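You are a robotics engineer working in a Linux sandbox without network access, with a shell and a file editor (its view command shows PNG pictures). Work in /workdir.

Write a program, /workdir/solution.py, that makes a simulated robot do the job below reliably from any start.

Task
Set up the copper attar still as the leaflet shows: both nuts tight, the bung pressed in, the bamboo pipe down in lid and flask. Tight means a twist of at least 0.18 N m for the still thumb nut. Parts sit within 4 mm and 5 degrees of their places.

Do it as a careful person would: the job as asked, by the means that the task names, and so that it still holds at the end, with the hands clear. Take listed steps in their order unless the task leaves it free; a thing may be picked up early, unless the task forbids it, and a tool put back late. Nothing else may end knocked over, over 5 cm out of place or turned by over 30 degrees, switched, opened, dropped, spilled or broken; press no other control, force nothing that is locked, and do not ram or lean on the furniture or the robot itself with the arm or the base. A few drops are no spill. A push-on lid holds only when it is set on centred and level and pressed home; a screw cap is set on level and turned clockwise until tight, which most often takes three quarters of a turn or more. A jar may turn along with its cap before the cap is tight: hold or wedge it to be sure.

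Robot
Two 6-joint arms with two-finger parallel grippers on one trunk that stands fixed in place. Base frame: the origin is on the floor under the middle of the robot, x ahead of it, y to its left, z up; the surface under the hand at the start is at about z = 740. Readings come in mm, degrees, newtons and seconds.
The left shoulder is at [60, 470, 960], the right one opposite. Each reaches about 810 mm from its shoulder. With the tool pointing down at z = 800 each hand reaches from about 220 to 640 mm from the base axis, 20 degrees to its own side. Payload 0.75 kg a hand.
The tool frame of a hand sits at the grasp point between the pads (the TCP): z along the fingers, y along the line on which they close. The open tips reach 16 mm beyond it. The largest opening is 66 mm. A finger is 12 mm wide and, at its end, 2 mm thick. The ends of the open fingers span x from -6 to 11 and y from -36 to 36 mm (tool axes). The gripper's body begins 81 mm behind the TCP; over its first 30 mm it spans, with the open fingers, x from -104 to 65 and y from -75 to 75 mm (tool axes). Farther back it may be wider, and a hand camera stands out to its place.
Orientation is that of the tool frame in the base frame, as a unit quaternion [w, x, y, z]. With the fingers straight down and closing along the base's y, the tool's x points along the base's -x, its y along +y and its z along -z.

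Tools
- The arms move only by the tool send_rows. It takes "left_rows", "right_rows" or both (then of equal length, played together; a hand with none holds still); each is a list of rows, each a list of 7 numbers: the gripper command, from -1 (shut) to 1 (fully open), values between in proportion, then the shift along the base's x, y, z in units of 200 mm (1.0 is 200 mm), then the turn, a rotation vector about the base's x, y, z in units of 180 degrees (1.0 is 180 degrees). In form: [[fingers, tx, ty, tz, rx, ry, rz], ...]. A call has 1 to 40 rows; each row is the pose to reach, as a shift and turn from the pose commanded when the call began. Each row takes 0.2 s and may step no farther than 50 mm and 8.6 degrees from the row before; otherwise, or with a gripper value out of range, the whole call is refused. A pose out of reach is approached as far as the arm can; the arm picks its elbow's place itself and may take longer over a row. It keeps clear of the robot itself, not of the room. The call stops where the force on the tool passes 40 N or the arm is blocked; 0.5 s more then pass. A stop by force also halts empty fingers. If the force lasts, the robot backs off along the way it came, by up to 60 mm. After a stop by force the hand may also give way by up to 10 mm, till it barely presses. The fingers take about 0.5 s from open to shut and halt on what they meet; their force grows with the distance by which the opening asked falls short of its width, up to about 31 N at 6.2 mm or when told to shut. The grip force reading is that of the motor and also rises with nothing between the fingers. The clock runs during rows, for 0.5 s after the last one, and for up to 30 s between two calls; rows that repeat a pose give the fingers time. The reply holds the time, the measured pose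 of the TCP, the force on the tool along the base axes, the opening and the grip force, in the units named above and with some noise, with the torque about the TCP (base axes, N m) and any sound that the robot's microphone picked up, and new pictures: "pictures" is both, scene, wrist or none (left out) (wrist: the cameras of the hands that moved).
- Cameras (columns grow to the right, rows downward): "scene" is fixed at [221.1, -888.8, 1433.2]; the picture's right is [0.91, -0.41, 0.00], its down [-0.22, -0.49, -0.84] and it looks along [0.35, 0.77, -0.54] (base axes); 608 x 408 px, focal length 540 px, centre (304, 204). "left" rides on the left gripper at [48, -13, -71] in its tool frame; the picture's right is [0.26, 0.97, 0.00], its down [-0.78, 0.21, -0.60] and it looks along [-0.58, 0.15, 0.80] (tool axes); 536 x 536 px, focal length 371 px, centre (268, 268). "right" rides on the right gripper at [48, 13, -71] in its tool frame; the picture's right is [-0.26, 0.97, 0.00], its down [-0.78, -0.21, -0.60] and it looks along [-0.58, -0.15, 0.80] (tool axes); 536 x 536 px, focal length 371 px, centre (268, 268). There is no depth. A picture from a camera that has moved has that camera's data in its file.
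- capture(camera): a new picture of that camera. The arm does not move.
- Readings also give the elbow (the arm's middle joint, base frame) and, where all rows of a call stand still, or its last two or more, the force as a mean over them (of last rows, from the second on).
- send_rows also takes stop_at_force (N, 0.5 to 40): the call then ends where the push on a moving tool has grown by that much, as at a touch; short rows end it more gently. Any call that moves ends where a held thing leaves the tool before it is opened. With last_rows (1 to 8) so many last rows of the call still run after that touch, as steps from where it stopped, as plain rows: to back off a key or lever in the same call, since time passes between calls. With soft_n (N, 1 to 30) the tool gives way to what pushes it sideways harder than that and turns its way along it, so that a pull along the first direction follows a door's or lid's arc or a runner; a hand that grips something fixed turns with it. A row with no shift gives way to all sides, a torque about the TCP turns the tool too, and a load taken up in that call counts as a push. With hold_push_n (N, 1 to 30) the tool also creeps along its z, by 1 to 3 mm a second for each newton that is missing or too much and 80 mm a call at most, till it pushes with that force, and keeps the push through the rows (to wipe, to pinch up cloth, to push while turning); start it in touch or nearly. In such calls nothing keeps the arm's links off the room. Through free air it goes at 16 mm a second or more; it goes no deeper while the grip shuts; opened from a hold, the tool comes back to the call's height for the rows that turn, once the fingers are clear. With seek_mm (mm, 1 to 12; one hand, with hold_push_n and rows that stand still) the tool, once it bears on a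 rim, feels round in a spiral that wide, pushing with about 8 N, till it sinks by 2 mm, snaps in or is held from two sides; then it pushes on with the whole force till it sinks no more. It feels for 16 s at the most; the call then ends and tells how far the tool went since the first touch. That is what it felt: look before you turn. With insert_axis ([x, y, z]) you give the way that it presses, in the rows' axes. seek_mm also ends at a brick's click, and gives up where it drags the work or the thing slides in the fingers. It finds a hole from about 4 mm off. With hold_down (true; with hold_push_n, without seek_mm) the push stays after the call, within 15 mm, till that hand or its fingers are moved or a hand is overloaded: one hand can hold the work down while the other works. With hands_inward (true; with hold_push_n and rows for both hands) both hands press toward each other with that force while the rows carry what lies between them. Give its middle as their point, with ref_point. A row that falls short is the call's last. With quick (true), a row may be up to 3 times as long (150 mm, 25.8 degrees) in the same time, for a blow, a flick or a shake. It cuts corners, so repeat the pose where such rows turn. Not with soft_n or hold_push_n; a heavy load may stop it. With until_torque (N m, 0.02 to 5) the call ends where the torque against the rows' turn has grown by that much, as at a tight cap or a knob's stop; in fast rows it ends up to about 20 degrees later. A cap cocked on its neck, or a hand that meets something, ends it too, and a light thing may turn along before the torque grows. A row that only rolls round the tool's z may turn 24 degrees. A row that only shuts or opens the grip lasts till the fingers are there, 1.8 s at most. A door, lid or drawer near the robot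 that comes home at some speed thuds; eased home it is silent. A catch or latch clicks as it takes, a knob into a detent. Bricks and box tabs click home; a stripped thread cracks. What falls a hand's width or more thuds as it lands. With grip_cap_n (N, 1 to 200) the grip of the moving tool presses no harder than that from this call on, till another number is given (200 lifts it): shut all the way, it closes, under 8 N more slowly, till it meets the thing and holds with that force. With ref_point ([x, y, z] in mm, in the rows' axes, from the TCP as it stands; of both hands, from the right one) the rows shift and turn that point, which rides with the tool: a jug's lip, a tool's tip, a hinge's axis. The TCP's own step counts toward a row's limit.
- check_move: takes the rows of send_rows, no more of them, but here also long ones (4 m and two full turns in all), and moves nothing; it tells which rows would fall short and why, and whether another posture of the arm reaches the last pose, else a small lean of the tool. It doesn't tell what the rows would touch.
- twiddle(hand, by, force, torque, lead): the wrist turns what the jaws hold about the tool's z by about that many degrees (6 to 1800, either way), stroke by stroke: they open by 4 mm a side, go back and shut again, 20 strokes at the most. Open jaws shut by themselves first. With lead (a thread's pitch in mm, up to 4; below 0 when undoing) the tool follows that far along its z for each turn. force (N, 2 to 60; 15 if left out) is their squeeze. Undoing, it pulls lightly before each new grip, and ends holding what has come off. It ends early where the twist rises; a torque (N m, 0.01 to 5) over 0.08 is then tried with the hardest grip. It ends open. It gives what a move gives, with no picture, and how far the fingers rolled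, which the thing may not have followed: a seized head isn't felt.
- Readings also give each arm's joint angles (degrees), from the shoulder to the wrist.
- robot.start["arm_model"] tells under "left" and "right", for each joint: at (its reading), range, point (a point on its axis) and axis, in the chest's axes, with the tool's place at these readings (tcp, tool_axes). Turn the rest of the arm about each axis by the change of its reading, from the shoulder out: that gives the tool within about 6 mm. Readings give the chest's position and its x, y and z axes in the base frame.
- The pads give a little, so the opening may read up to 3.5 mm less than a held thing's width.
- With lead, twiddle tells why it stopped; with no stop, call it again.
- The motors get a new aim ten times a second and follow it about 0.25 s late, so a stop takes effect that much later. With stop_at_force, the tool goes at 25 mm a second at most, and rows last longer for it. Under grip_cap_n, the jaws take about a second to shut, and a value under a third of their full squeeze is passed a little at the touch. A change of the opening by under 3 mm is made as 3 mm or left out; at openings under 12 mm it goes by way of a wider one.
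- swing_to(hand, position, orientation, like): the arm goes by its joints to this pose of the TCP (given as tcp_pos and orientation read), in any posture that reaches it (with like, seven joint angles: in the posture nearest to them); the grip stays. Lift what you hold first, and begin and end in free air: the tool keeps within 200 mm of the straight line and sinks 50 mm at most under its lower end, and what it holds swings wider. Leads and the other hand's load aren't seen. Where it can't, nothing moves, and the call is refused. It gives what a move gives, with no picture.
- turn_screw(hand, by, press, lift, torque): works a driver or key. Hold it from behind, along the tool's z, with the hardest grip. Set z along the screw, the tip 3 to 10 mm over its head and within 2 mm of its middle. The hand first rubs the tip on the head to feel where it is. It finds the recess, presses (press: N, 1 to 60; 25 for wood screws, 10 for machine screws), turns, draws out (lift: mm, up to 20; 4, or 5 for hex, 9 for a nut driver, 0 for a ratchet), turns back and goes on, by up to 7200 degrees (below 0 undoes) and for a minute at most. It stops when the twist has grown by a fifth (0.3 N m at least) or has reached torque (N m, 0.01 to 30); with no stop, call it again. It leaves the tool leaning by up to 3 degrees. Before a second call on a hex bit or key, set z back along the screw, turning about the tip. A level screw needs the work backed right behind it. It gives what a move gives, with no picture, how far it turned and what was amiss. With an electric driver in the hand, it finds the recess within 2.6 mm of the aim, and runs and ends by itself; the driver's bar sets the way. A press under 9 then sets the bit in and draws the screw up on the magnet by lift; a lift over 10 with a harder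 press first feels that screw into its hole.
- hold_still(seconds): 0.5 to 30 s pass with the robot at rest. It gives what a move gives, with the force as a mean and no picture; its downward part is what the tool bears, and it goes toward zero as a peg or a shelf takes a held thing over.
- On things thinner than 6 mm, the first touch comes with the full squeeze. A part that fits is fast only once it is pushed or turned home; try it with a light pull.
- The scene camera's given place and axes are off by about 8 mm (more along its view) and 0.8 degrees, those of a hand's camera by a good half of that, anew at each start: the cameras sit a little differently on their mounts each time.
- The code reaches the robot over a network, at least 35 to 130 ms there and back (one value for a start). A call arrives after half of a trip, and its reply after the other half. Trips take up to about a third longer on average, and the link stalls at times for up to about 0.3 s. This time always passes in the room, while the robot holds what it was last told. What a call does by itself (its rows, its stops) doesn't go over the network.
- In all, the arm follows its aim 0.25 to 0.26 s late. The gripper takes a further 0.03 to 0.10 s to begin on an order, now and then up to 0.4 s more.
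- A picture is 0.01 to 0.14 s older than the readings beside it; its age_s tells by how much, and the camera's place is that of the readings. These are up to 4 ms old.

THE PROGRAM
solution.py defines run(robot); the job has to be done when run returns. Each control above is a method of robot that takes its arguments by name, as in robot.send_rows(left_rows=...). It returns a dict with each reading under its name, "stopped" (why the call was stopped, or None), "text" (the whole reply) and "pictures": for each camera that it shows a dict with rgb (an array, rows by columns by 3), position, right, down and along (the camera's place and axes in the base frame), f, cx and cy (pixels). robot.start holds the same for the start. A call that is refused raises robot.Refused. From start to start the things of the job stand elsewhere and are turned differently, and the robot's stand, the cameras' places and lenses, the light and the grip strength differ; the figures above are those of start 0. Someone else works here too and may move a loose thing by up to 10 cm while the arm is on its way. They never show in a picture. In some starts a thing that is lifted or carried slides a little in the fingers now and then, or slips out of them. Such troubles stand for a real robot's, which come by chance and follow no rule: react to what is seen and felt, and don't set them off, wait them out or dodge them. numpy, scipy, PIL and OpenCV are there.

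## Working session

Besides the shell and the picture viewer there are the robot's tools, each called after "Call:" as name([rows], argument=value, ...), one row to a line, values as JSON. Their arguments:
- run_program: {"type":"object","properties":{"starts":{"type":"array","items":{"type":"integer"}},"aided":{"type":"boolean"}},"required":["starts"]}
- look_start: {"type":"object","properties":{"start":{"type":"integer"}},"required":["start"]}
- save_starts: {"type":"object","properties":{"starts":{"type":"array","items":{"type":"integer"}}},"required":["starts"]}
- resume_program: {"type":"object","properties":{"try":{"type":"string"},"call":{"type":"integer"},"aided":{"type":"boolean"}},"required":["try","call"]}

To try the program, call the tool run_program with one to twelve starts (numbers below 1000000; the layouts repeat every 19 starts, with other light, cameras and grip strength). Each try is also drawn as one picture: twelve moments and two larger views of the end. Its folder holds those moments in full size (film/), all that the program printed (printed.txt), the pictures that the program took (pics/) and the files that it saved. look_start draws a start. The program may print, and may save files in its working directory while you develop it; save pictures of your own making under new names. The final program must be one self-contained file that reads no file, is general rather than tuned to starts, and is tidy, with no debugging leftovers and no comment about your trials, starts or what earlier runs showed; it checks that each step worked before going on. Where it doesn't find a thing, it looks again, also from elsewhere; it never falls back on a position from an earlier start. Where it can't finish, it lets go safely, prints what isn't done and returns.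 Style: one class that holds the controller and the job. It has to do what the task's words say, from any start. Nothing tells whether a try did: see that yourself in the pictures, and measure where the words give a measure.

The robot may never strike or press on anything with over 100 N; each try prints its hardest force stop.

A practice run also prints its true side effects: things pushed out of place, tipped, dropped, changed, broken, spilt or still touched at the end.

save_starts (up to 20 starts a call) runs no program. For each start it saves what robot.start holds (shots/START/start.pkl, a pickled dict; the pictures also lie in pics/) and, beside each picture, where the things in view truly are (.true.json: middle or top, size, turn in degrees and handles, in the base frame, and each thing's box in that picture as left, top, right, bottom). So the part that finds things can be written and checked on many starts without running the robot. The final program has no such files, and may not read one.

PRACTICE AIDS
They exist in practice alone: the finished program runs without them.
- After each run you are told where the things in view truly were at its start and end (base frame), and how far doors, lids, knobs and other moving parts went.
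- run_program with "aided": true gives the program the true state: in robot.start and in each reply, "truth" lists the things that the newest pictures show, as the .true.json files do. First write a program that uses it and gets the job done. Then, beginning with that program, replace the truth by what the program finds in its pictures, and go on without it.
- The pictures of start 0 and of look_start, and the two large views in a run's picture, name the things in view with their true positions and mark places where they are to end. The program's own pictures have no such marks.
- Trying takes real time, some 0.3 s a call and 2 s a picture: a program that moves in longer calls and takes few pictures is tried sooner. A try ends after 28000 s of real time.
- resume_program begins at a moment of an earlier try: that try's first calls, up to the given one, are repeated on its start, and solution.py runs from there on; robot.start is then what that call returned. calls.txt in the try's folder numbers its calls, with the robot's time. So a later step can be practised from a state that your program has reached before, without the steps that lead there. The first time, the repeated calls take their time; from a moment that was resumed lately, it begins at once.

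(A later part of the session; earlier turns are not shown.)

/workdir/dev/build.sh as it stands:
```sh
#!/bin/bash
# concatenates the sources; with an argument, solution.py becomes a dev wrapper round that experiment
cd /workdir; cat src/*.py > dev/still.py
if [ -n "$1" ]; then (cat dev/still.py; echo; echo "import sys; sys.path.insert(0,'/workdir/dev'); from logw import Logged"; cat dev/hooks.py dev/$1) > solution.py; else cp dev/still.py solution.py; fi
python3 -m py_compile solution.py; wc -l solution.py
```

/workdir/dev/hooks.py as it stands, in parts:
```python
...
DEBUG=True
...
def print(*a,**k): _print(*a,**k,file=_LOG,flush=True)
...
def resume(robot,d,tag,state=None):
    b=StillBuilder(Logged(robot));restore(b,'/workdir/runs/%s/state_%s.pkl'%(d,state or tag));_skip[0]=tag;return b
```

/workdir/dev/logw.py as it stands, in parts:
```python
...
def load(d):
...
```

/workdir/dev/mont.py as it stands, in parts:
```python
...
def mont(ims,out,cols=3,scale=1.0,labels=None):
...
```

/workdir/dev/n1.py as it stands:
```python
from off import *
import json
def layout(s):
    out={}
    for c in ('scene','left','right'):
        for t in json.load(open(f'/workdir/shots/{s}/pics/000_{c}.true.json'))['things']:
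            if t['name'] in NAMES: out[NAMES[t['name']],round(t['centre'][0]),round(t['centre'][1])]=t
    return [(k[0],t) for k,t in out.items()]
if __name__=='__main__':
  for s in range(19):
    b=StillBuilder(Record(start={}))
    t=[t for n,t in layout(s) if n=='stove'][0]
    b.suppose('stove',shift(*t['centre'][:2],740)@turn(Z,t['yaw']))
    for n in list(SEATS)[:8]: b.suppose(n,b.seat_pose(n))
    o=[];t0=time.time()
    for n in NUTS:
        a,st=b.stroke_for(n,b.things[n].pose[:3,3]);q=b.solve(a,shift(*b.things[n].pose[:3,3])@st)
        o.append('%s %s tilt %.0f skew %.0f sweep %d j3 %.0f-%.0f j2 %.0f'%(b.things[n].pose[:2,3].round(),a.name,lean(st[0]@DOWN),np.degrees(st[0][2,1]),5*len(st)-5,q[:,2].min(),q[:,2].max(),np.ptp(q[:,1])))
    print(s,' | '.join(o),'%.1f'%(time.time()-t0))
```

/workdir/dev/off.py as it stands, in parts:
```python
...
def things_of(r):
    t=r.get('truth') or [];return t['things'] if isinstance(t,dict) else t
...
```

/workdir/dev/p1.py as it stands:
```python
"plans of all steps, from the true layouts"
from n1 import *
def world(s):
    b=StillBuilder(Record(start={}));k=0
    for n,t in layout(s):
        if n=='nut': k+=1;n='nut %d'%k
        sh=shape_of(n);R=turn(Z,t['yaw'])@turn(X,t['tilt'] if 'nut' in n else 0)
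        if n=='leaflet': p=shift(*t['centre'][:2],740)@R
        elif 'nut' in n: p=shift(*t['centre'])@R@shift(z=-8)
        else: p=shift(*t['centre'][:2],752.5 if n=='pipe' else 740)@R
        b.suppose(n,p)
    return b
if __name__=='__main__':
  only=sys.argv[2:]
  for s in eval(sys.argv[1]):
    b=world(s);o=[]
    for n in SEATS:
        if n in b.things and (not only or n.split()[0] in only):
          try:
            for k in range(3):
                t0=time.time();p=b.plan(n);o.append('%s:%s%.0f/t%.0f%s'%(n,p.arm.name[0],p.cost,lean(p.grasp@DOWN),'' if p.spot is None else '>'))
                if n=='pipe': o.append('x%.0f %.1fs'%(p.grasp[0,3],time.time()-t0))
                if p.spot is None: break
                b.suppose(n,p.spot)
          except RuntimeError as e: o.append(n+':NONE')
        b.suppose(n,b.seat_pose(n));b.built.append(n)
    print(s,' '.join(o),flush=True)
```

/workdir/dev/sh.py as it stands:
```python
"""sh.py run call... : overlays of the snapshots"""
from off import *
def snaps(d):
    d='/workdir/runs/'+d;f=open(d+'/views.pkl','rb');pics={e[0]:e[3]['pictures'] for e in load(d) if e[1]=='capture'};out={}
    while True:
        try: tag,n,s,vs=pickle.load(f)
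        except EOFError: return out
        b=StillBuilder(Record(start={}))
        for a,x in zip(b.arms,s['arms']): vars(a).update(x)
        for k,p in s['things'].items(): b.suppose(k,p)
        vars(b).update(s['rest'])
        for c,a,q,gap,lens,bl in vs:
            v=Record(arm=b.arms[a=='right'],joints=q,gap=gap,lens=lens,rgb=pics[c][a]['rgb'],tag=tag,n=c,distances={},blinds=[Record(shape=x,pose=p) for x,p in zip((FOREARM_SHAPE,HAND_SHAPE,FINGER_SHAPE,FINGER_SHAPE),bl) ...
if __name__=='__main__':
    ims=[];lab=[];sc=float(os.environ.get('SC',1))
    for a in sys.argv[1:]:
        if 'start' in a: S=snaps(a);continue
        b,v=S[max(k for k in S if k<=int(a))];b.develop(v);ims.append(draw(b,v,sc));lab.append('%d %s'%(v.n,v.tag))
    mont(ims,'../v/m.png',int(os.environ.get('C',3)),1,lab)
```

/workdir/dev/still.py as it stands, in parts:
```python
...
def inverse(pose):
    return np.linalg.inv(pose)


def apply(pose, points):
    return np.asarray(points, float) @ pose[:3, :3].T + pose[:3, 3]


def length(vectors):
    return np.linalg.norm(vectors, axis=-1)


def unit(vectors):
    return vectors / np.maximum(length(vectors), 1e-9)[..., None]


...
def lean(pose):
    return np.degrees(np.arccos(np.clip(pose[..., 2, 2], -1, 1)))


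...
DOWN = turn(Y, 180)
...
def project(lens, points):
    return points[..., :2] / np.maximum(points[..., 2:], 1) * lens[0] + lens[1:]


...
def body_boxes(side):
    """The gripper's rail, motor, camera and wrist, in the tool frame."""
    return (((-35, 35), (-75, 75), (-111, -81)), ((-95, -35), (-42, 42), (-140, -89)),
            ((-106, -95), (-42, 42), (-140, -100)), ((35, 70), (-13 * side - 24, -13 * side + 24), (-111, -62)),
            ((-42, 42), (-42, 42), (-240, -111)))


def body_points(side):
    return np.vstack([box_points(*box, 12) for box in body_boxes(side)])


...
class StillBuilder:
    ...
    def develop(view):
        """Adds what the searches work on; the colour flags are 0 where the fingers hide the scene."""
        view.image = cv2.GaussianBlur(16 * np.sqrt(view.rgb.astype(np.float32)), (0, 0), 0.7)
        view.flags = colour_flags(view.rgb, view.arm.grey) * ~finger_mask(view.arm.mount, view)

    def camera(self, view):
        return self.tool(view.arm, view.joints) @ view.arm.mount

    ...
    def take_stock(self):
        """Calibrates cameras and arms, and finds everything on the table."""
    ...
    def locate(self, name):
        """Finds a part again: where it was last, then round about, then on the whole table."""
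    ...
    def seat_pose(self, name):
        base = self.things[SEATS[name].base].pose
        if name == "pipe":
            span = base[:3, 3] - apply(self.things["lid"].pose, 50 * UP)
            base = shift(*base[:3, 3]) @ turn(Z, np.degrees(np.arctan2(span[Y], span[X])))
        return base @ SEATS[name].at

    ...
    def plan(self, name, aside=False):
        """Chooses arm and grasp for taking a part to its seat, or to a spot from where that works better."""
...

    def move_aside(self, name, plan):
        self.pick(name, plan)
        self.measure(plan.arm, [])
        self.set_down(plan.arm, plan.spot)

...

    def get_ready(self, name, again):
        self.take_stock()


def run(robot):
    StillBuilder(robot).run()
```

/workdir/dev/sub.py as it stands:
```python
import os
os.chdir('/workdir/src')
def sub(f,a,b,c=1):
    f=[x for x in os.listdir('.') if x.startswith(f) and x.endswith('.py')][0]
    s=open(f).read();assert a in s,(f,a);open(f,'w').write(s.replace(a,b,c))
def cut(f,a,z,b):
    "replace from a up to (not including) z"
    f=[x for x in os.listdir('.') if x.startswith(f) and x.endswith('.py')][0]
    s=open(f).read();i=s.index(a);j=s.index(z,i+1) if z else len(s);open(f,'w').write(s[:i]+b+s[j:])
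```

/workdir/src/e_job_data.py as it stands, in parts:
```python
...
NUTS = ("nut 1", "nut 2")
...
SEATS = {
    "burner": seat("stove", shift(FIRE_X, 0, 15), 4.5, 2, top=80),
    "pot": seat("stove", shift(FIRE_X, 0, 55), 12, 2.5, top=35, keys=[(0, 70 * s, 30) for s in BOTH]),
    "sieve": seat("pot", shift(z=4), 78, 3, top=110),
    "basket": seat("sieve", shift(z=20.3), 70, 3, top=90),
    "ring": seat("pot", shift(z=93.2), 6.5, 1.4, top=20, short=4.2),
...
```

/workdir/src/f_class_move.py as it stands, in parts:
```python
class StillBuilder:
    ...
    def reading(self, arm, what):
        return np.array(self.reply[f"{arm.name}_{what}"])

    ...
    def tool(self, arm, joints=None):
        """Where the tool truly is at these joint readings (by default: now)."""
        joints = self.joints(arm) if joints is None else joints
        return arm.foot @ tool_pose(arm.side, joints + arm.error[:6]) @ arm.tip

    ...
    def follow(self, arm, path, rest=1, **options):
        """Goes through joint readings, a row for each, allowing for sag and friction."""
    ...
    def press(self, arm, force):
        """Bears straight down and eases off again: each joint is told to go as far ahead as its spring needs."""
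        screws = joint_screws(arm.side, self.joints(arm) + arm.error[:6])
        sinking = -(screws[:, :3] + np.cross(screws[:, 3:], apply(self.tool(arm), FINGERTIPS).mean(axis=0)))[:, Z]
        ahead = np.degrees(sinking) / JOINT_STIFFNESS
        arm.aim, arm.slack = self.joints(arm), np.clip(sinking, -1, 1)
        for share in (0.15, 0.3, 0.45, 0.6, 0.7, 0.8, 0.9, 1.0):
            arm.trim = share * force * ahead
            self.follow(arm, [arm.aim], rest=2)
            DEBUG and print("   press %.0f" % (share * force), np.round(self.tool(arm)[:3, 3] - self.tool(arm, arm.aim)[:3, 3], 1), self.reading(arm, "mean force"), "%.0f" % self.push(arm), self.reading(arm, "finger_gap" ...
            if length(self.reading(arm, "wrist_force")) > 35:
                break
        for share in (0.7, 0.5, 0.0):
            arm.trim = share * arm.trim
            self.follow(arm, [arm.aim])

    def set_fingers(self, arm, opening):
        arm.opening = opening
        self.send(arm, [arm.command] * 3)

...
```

View /workdir/v/m.png

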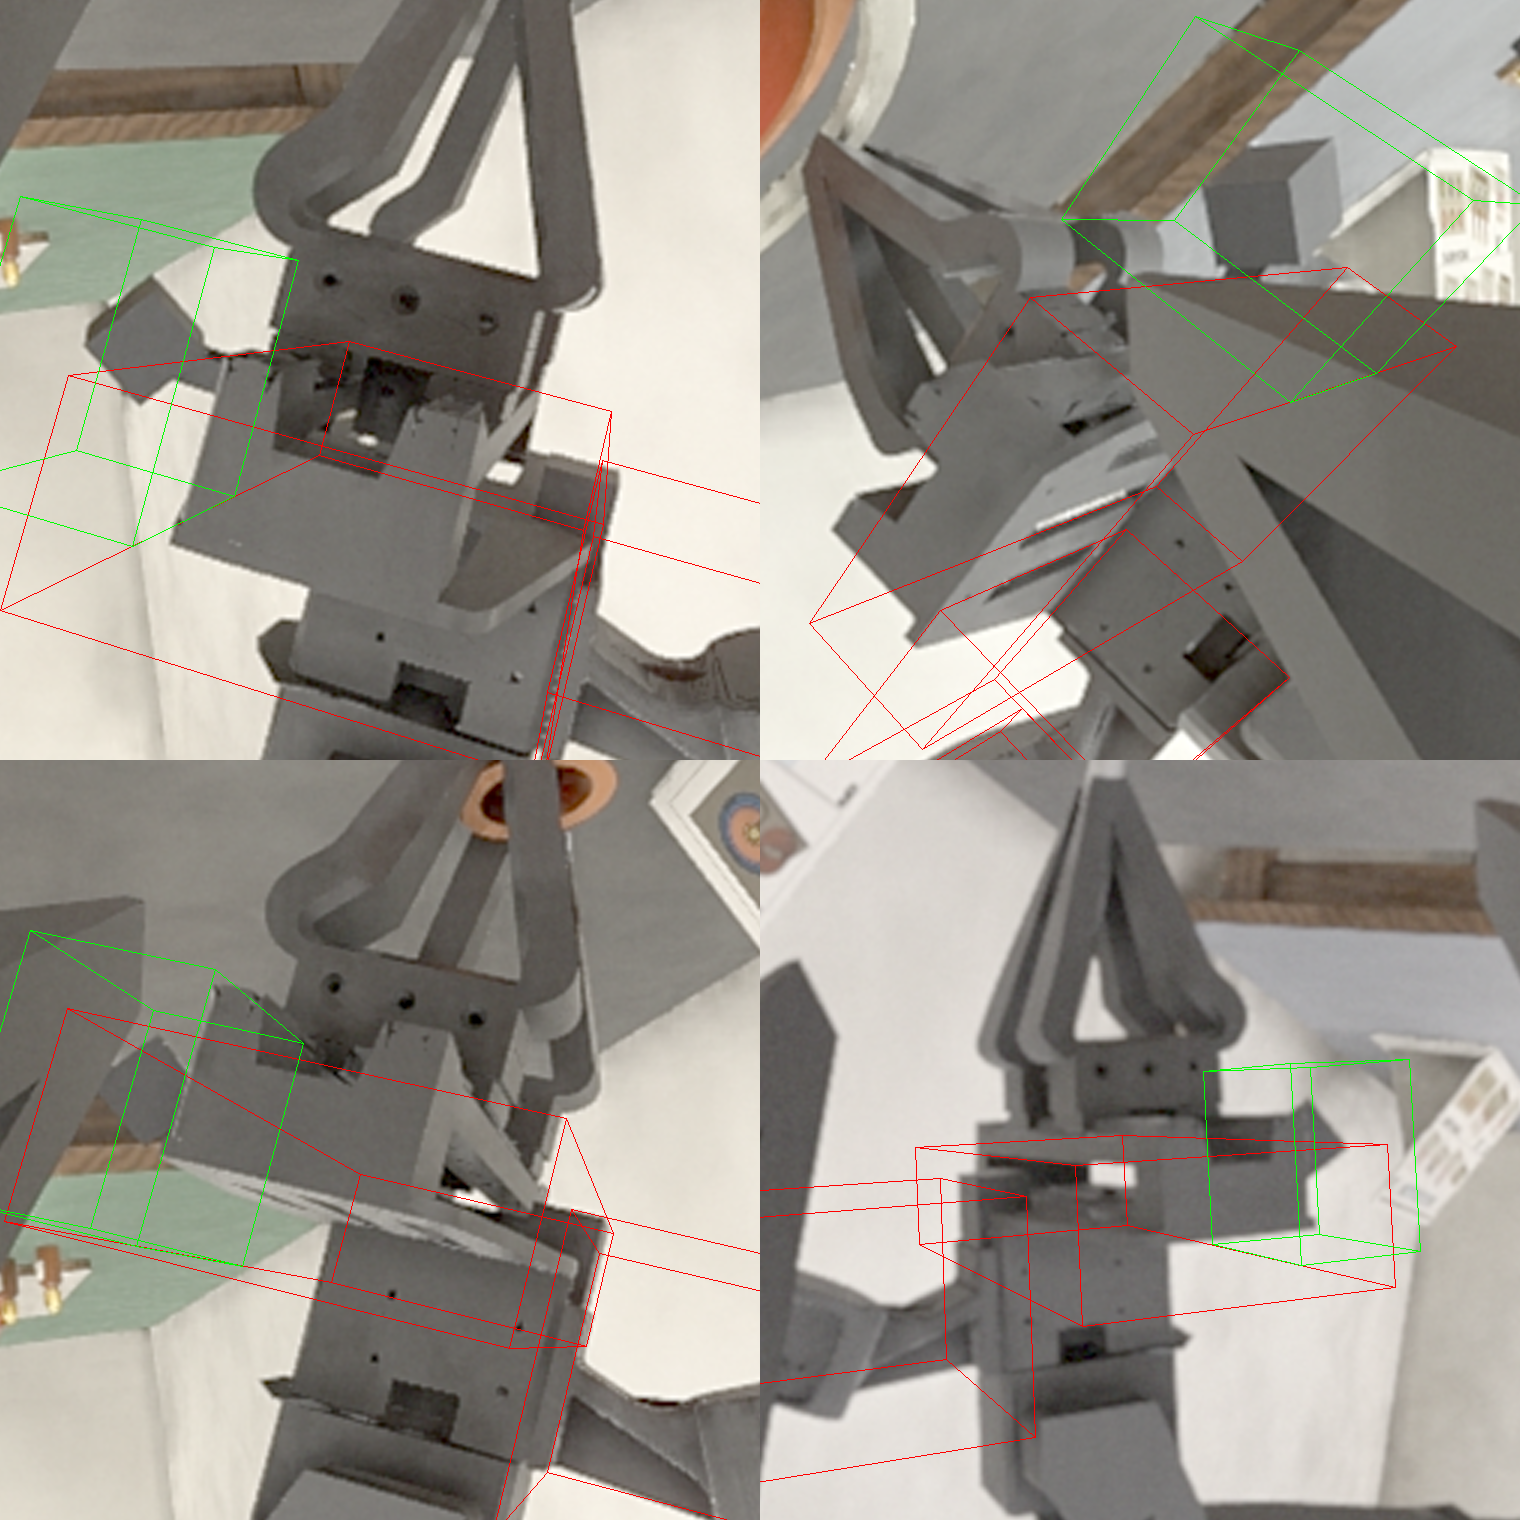

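```bash
cd /workdir/dev; cat > e1.py <<'EOF'
from sub import *
cut('d_','    return (((-35, 35)','\n\ndef body_points','''    return (((-24, 16), (-75, 75), (-111, -80)), ((-36, 30), (-52, 52), (-111, -83)),
            ((-95, -35), (-42, 42), (-140, -89)), ((-106, -95), (-42, 42), (-140, -100)),
            ((38, 66), (-14 * side - 14, -14 * side + 14), (-94, -66)), ((-42, 42), (-42, 42), (-240, -111)))
''')
sub('d_',"The gripper's rail, motor, camera and wrist","The gripper's rail, housing, bracket, camera and wrist")
sub('h_','''        base = self.things[SEATS[name].base].pose
''','''        under = SEATS[name].base
        base = self.things[under].pose if under in self.built else self.seat_pose(under)
''')
cut('i_','    def get_ready',None,'')
sub('i_','    def move_aside','''    def get_ready(self, name, again):
        """Finds the parts, and fetches the nuts from behind the stove while a hand can still get there."""
        if not again or "stove" not in self.things:
            self.take_stock()
        for nut in NUTS:
            behind = (self.things[nut].pose - self.seat_pose("pot"))[:2, 3] if nut in self.things else (0, 0)
            if behind[X] > 0 and length(behind) < 180:
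                self.locate(nut)
                self.move_aside(nut, self.plan(nut, aside=True))

    def move_aside''')
cut('f_','        for share in (0.15','    def set_fingers','''        snapped = False
        for newtons in np.linspace(5, force, 9):
            arm.trim = newtons * ahead
            self.follow(arm, [arm.aim], rest=3)
            DEBUG and print("   press %.0f" % newtons, np.round(self.tool(arm)[:3, 3] - self.tool(arm, arm.aim)[:3, 3], 1), self.reading(arm, "mean force"), self.reading(arm, "finger_gap"))
            if snapped or length(self.reading(arm, "wrist_force")) > 35:
                break
            snapped = "snap" in self.reply.get("heard", "")
        for share in (0.7, 0.5, 0.0):
            arm.trim = share * arm.trim
            self.follow(arm, [arm.aim])
        return snapped

''')
sub('f_','''"""Bears straight down and eases off again: each joint is told to go as far ahead as its spring needs."""''','''"""Bears straight down, ever harder, and eases off again; tells whether something snapped in.

        Each joint is told to go as far ahead as its spring needs for a plumb force.
        """''')
EOF
python3 e1.py; ./build.sh x_r.py; export OMP_NUM_THREADS=1; python3 n1.py | cut -c1-70 | sed -n '1p;4p;6p;8p;9p;11p;19p' & python3 p1.py '[8,10,18]' burner basket; python3 - <<'EOF'
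from p1 import *
for s in (8,13):
    b=world(s);p=b.plan('nut 1',aside=True);print(s,p.arm.name,p.cost,p.spot[:3,3],lean(p.grasp@DOWN))
EOF
wait; cat > x_r.py <<'EOF'
def run(robot):
    b=resume(robot,'034_start0','press_bung');b.run()
EOF
./build.sh x_r.py
```

```text
1897 solution.py
8 burner:l8/t16 basket:l9/t26
10 burner:l25/t21 basket:l14/t31
18 burner:l24/t21 basket:l10/t26
8 right 25.38091548970966 [262. 136. 740.] 40.80000000000001
0 [625.  86.] left tilt 35 skew 10 sweep 30 j3 37-51 j2 7 | [480.  94.
3 [603. 116.] left tilt 23 skew 0 sweep 55 j3 32-41 j2 5 | [457. 111.]
5 [648. 150.] left tilt 30 skew -10 sweep 50 j3 35-44 j2 5 | [503. 158
7 [575.  52.] left tilt 30 skew -10 sweep 65 j3 32-48 j2 8 | [429.  47
8 [588.  35.] left tilt 37 skew -10 sweep 45 j3 31-50 j2 10 | [442.  3
10 [615.  35.] left tilt 37 skew -10 sweep 25 j3 30-35 j2 3 | [469.  3
18 [682. 134.] left tilt 40 skew 10 sweep 20 j3 32-45 j2 7 | [537. 142
1897 solution.pyTraceback (most recent call last):
  File "<stdin>", line 3, in <module>
  File "/workdir/dev/still.py", line 1450, in plan
    raise RuntimeError(f"no grasp takes the {name} to its place")
RuntimeError: no grasp takes the nut 1 to its place
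```

Call:
resume_program(try="034_start0", call=1208, aided=true)

```text
start 0: the program ran to its end; ended at 2921 s after 366 calls; force stops 0; side effects: none; picture: runs/035_start0/film.png
truly, at the start (base frame, mm): clay stove middle [548.0, 5.0, 787.0], turned -93.0 degrees; spirit burner middle [315.0, 437.0, 757.0], turned -21.0 degrees; still pot middle [592.0, 264.0, 800.0], turned -90.0 degrees; steam sieve middle [640.0, 437.0, 785.0], turned 104.0 degrees; petal basket middle [467.0, 431.0, 770.0], turned -102.0 degrees; sealing ring middle [360.0, 85.0, 744.0], turned -90.0 degrees; still lid middle [355.0, 260.0, 766.0], turned -5.0 degrees; cooling tub middle [542.0, -304.0, 772.0], turned -97.0 degrees; receiver flask middle [711.0, -442.0, 802.0], turned -157.0 degrees; bamboo pipe middle [424.0, -362.0, 811.0], turned -87.0 degrees; still thumb nut middle [387.0, -152.0, 748.0], turned 92.0 degrees; still thumb nut middle [366.0, -94.0, 748.0], turned 32.0 degrees; cork bung middle [392.0, -216.0, 752.0], turned -98.0 degrees; nut holder middle [342.0, -46.0, 750.0], turned -105.0 degrees; pipe holder middle [424.0, -362.0, 782.0], turned -87.0 degrees
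truly, at the end (base frame, mm): clay stove middle [548.0, 5.0, 787.0], turned -93.0 degrees; still pot middle [554.0, 90.0, 855.0], turned -95.0 degrees; still lid middle [552.0, 90.0, 923.0], turned 86.0 degrees; cooling tub middle [544.0, -83.0, 787.0], turned -119.0 degrees; receiver flask middle [545.0, -81.0, 822.0], turned -110.0 degrees; bamboo pipe middle [549.0, 3.0, 921.0], turned -92.0 degrees; still thumb nut middle [481.0, 96.0, 908.0], turned -146.0 degrees; still thumb nut middle [627.0, 83.0, 908.0], turned 39.0 degrees; cork bung middle [545.0, -81.0, 884.0], turned -2.0 degrees; pipe holder middle [424.0, -362.0, 782.0], turned -87.0 degrees
```

```bash
cd /workdir; cut -c1-300 runs/035_start0/dev.txt | head -50
```

```text
== saved press_bung call 0 t=2285 cpu 0
 plan bung right cost 4.8 tilt 21 w 34 at (544,-75,873) lean 0 
  confirm#3 0.90 27.3/4.6 25.0/1.6 17.2/1.7 12.1/2.1 3.7/0.4 | -0.1/0.5!3 0.4/3.1!3 |   press 5 [ 0.3 -0.   0. ] [-1.58 -1.24  8.08] 24.2
   press 8 [-0.5 -1.3 -0.4] [-6.43 -5.15 10.84] 24.2
   press 12 [-1.  -1.9 -0.8] [-5.47 -4.2  13.89] 24.2
   press 15 [-1.5 -2.5 -1.5] [-1.94 -1.5  18.17] 24.2
  SOUND#15 snap
   press 18 [-1.2 -2.4 -2. ] [ 0.25  0.34 20.44] 24.2
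   press 22 [-1.3 -2.4 -1.9] [ 2.48  2.33 24.01] 24.2
  flask [0.88, 0.85]  bung [0.9, 0.86]  misfit 0.2 z0.6 t0.2
  inspect#25 0.89 True

== saved insta_pipe call 25 t=2326 cpu 4
  misfit 386.0 z-126.6 t0.0
 plan pipe right cost 9.9 tilt 44 w 16 at (427,-357,752) lean 0 
  confirm#29 0.84 29.8/1.4 17.6/2.7 10.5/0.7 6.4/0.7 |  confirm#34 0.86 3.9/0.8 1.6/0.5 0.4/1.0 -0.4/0.7 |  gap 14.6
  lid [0.93, 0.9]  bung [0.86, 0.83]  pipe [0.75, 0.82]  hold#48 (1.7,-0.0,-0.8,-2.6,-0.6,-0.8)
 35.4/2.2 25.5/1.6 |  lid [0.92, 0.91]  bung [0.88, 0.85]  pipe [0.87, 0.83]  hold#52 (2.0,0.0,-1.0,-2.5,-0.4,-0.8)
 25.9/1.4 25.0/0.8 24.3/1.1 23.9/1.3 23.2/1.6 21.9/1.3 22.6/0.8 | 18.1/0.8 10.0/1.6 5.7/2.2 -0.5/2.7 |  lid [0.92, 0.91]  bung [0.89, 0.85]  pipe [0.83, 0.81]  hold#65 (2.2,0.1,-0.8,-2.2,0.2,-0.7)
  misfit 2.0 z-0.5 t0.7
  bung [0.9, 0.88]  pipe [0.36, 0.76]  misfit 4.2 z-15.8 t7.0
  inspect#75 0.79 False
Setback: the pipe hasn't stayed in its seat.
  pipe [0.73, 0.71]  close#81 pipe True 0.74
  misfit 4.1 z-15.9 t7.2
 plan pipe left cost 8.9 tilt 43 w 16 at (547,16,863) lean 7 
  confirm#85 0.86 32.0/4.8 20.9/0.6 13.4/0.6 8.3/0.4 6.4/0.5 |  confirm#91 0.86 5.5/1.2 4.0/1.2 1.5/1.0 0.5/0.8 |  gap 14.6
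  lid [0.91, 0.89]  bung [0.9, 0.87]  pipe [0.7, 0.72]  hold#104 (1.5,0.2,-1.6,2.7,-0.2,2.0)
 35.6/2.2 33.9/2.0 27.6/0.5 |  lid [0.89, 0.87]  bung [0.91, 0.88]  pipe [0.8, 0.74]  hold#109 (1.5,0.1,-1.5,2.9,0.0,1.8)
 24.7/0.9 24.0/1.1 20.8/0.5 | 17.4/0.8 13.1/0.5 5.4/0.9 2.9/0.7 -0.4/1.1 |  lid [0.87, 0.87]  bung [0.88, 0.85]  pipe [0.84, 0.82]  hold#119 (1.7,0.2,-1.6,3.0,-0.3,1.9)
  misfit 1.4 z-0.3 t0.3
  bung [0.89, 0.86]  pipe [0.49, 0.83]  misfit 2.9 z-12.4 t6.2
  inspect#128 0.86 False
Setback: the pipe hasn't stayed in its seat.
  pipe [0.78, 0.76]  close#133 pipe True 0.79
  misfit 3.0 z-13.1 t6.4
 plan pipe left cost 9.0 tilt 43 w 16 at (545,14,865) lean 6 
  confirm#137 0.84 31.0/1.8 19.9/1.9 12.1/0.3 7.3/0.9 6.8/1.3 |  confirm#143 0.82 5.3/0.9 2.5/1.0 2.7/0.3 2.7/1.1 -2.9/0.8 -4.2/2.1 3.1/0.4 3.6/0.5 2.9/1.7 -2.5/1.6 -1.9/1.0 |  gap 14.6
  lid [0.93, 0.9]  bung [0.9, 0.89]  pipe [0.75, 0.73]  hold#163 (1.8,0.1,-0.6,0.3,-0.4,0.3)
 37.3/1.1 34.0/1.3 29.8/0.6 29.0/0.3 28.5/0.3 |  lid [0.92, 0.89]  bung [0.88, 0.88]  pipe [0.76, 0.74]  hold#170 (1.7,0.1,-0.6,0.3,-0.6,0.5)
 25.7/0.5 25.9/1.3 23.9/0.6 21.9/0.5 | 14.4/3.0 9.1/0.9 -0.6/0.7 |  lid [0.91, 0.89]  bung [0.9, 0.87]  pipe [0.84, 0.81]  hold#179 (1.8,0.1,-0.6,0.6,-0.8,0.7)
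  misfit 1.4 z-0.6 t0.9
  bung [0.87, 0.85]  pipe [0.44, 0.84]  misfit 3.4 z-12.9 t6.1
  inspect#188 0.87 False
Setback: the pipe hasn't stayed in its seat.
  pipe [0.82, 0.78]  close#193 pipe True 0.81
  misfit 3.3 z-14.2 t6.0
 plan pipe left cost 8.9 tilt 43 w 16 at (547,15,864) lean 6 
  confirm#197 0.80 36.1/2.3 21.8/1.2 11.3/0.5 10.0/0.7 7.6/0.9 4.0/1.2 |  confirm#204 0.82 0.4/3.7 0.2/1.8 0.1/1.8 -0.1/0.8 |  gap 14.6
```

```bash
cd /workdir/dev; SC=1.6 C=2 python3 sh.py 035_start0 64 75 81 133; ls ../v | head -50
```

```text
m.png
m1.png
scenes0.png
scenes1.png
```

View /workdir/v/m.png

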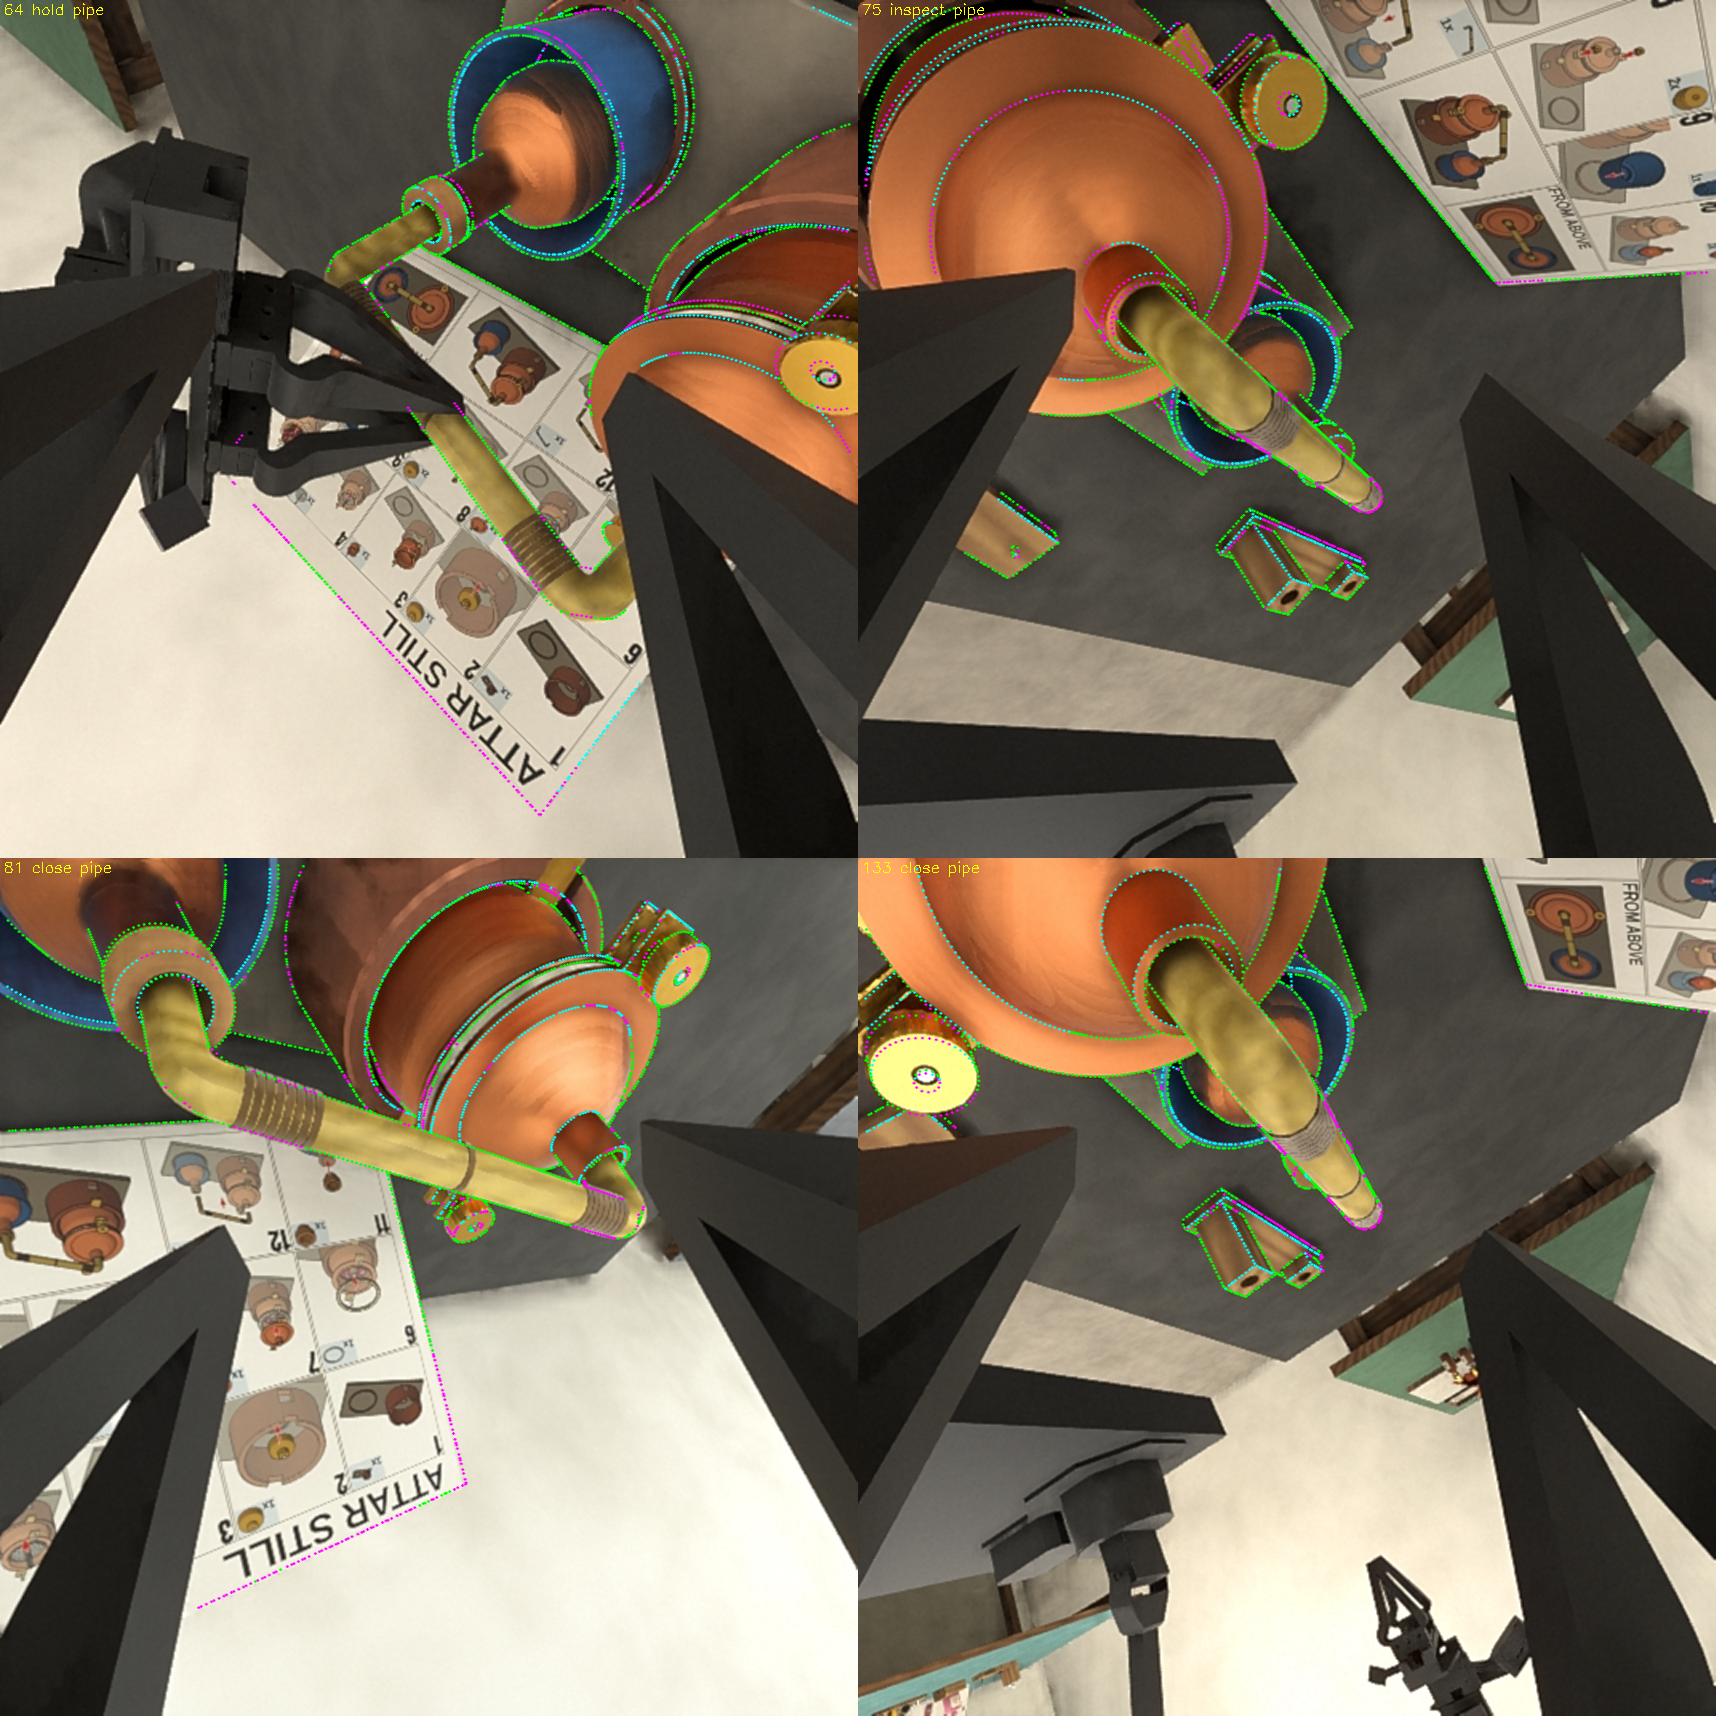

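```bash
cd /workdir/dev; python3 - <<'EOF'
from sh import *
L=load('/workdir/runs/035_start0')
for e in L:
    if e[1]=='capture' and e[0] in (25,64,65,75,81,119,128,133,179,188,193) or e[0]>355 and e[1]=='capture':
        print(e[0],[(x['name'].split()[-1],x['centre'],x['tilt'],x['foot_top_z']) for x in things_of(e[3]) if x['name'] in('bamboo pipe','receiver flask','cork bung','still lid')])
print([x for x in things_of(L[81][3]) if x['name'] in('bamboo pipe','cork bung','still lid','receiver flask')])
ims=[]
for d,name,z,r in (('035_start0','bung',24,24),('034_start0','bung',24,24),('034_start0','lid',52,20),('018_start0','lid',52,20)):
    c=[]
    for k,(b,v) in snaps(d).items():
        if name not in b.things or (d[:3]=='035' and k>30): continue
        P=b.things[name].pose;C=b.camera(v);e=apply(inverse(P),C[:3,3])-(0,0,z);p=apply(inverse(C)@P,[[0,0,z]]);uv=project(v.lens,p)[0];b.develop(v)
        if (abs(uv-268)<240).all() and v.flags[int(uv[1]),int(uv[0])]: c.append((unit(e)[2]-length(e)/2000,k,uv,p[0,2],v))
    c.sort(key=lambda x:-x[0])
    for s,k,uv,zz,v in c[:2]:
        h=int(r*371/zz*1.2);ims.append(cv2.resize((255*(cv2.getRectSubPix(v.rgb,(2*h,2*h),tuple(uv))[...,::-1]/255.)**.7).astype(np.uint8),(400,400),interpolation=2))
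mont(ims,'../v/m.png',4,1,['']*8)
EOF
```

```text
25 [('lid', [552.0, 89.0, 923.0], 0, [897.0, 949.0]), ('flask', [545.0, -81.0, 821.0], 0, [759.0, 884.0]), ('pipe', [424.0, -362.0, 811.0], 0, [752.0, 869.0]), ('bung', [545.0, -81.0, 884.0], 0, [872.0, 896.0])]
64 [('lid', [553.0, 91.0, 923.0], 1, [896.0, 950.0]), ('flask', [545.0, -81.0, 821.0], 0, [759.0, 884.0]), ('pipe', [550.0, 5.0, 937.0], 1, [877.0, 996.0]), ('bung', [545.0, -81.0, 884.0], 0, [872.0, 896.0])]
65 [('lid', [553.0, 91.0, 923.0], 1, [896.0, 950.0]), ('flask', [545.0, -81.0, 821.0], 0, [759.0, 884.0]), ('pipe', [550.0, 5.0, 937.0], 1, [877.0, 996.0]), ('bung', [545.0, -81.0, 884.0], 0, [872.0, 896.0])]
75 [('lid', [552.0, 89.0, 923.0], 0, [897.0, 949.0]), ('flask', [545.0, -81.0, 822.0], 0, [759.0, 884.0]), ('pipe', [549.0, 2.0, 921.0], 7, [852.0, 991.0]), ('bung', [545.0, -81.0, 884.0], 0, [872.0, 896.0])]
81 [('lid', [552.0, 89.0, 923.0], 0, [897.0, 949.0]), ('flask', [545.0, -81.0, 822.0], 0, [759.0, 884.0]), ('pipe', [549.0, 2.0, 921.0], 7, [852.0, 991.0]), ('bung', [545.0, -81.0, 884.0], 0, [872.0, 896.0])]
119 [('lid', [552.0, 89.0, 923.0], 0, [897.0, 949.0]), ('flask', [544.0, -84.0, 822.0], 0, [759.0, 884.0]), ('pipe', [547.0, 3.0, 937.0], 1, [877.0, 996.0]), ('bung', [544.0, -84.0, 884.0], 0, [872.0, 896.0])]
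128 [('lid', [552.0, 89.0, 923.0], 0, [897.0, 949.0]), ('flask', [544.0, -83.0, 822.0], 1, [759.0, 885.0]), ('pipe', [549.0, 2.0, 924.0], 7, [856.0, 991.0]), ('bung', [544.0, -82.0, 884.0], 1, [872.0, 896.0])]
133 [('lid', [552.0, 89.0, 923.0], 0, [897.0, 949.0]), ('flask', [544.0, -83.0, 822.0], 1, [759.0, 885.0]), ('pipe', [549.0, 2.0, 924.0], 7, [856.0, 991.0]), ('bung', [544.0, -82.0, 884.0], 1, [872.0, 896.0])]
179 [('lid', [553.0, 90.0, 923.0], 0, [897.0, 949.0]), ('flask', [544.0, -82.0, 821.0], 0, [759.0, 884.0]), ('pipe', [548.0, 4.0, 937.0], 0, [878.0, 996.0]), ('bung', [544.0, -82.0, 884.0], 0, [872.0, 896.0])]
188 [('lid', [552.0, 89.0, 923.0], 0, [897.0, 949.0]), ('flask', [544.0, -82.0, 822.0], 0, [759.0, 884.0]), ('pipe', [549.0, 2.0, 923.0], 6, [855.0, 991.0]), ('bung', [544.0, -82.0, 884.0], 0, [872.0, 896.0])]
193 [('lid', [552.0, 89.0, 923.0], 0, [897.0, 949.0]), ('flask', [544.0, -82.0, 822.0], 0, [759.0, 884.0]), ('pipe', [549.0, 2.0, 923.0], 6, [855.0, 991.0]), ('bung', [544.0, -82.0, 884.0], 0, [872.0, 896.0])]
359 [('lid', [552.0, 90.0, 923.0], 0, [897.0, 949.0]), ('flask', [545.0, -81.0, 822.0], 1, [759.0, 885.0]), ('pipe', [549.0, 3.0, 921.0], 7, [851.0, 991.0]), ('bung', [545.0, -81.0, 884.0], 1, [872.0, 896.0])]
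360 [('lid', [552.0, 90.0, 923.0], 0, [897.0, 949.0]), ('flask', [545.0, -81.0, 822.0], 1, [759.0, 885.0]), ('pipe', [549.0, 3.0, 921.0], 7, [851.0, 991.0]), ('bung', [545.0, -81.0, 884.0], 1, [872.0, 896.0])]
364 [('lid', [552.0, 90.0, 923.0], 0, [897.0, 949.0]), ('flask', [545.0, -81.0, 822.0], 1, [759.0, 885.0]), ('pipe', [549.0, 3.0, 921.0], 7, [851.0, 991.0]), ('bung', [545.0, -81.0, 884.0], 1, [872.0, 896.0])]
[{'name': 'still lid', 'centre': [552.0, 89.0, 923.0], 'size': [124.0, 171.0, 52.0], 'yaw': 86.0, 'tilt': 0, 'foot_top_z': [897.0, 949.0]}, {'name': 'receiver flask', 'centre': [545.0, -81.0, 822.0], 'size': [84.0, 84.0, 125.0], 'yaw': -119.0, 'tilt': 0, 'foot_top_z': [759.0, 884.0]}, {'name': 'bamboo pipe', 'centre': [549.0, 2.0, 921.0], 'size': [194.0, 16.0, 117.0], 'yaw': -92.0, 'tilt': 7, 'foot_top_z': [852.0, 991.0]}, {'name': 'cork bung', 'centre': [545.0, -81.0, 884.0], 'size': [34.0, 34.0, 24.0], 'yaw': -11.0, 'tilt': 0, 'foot_top_z': [872.0, 896.0]}]
```

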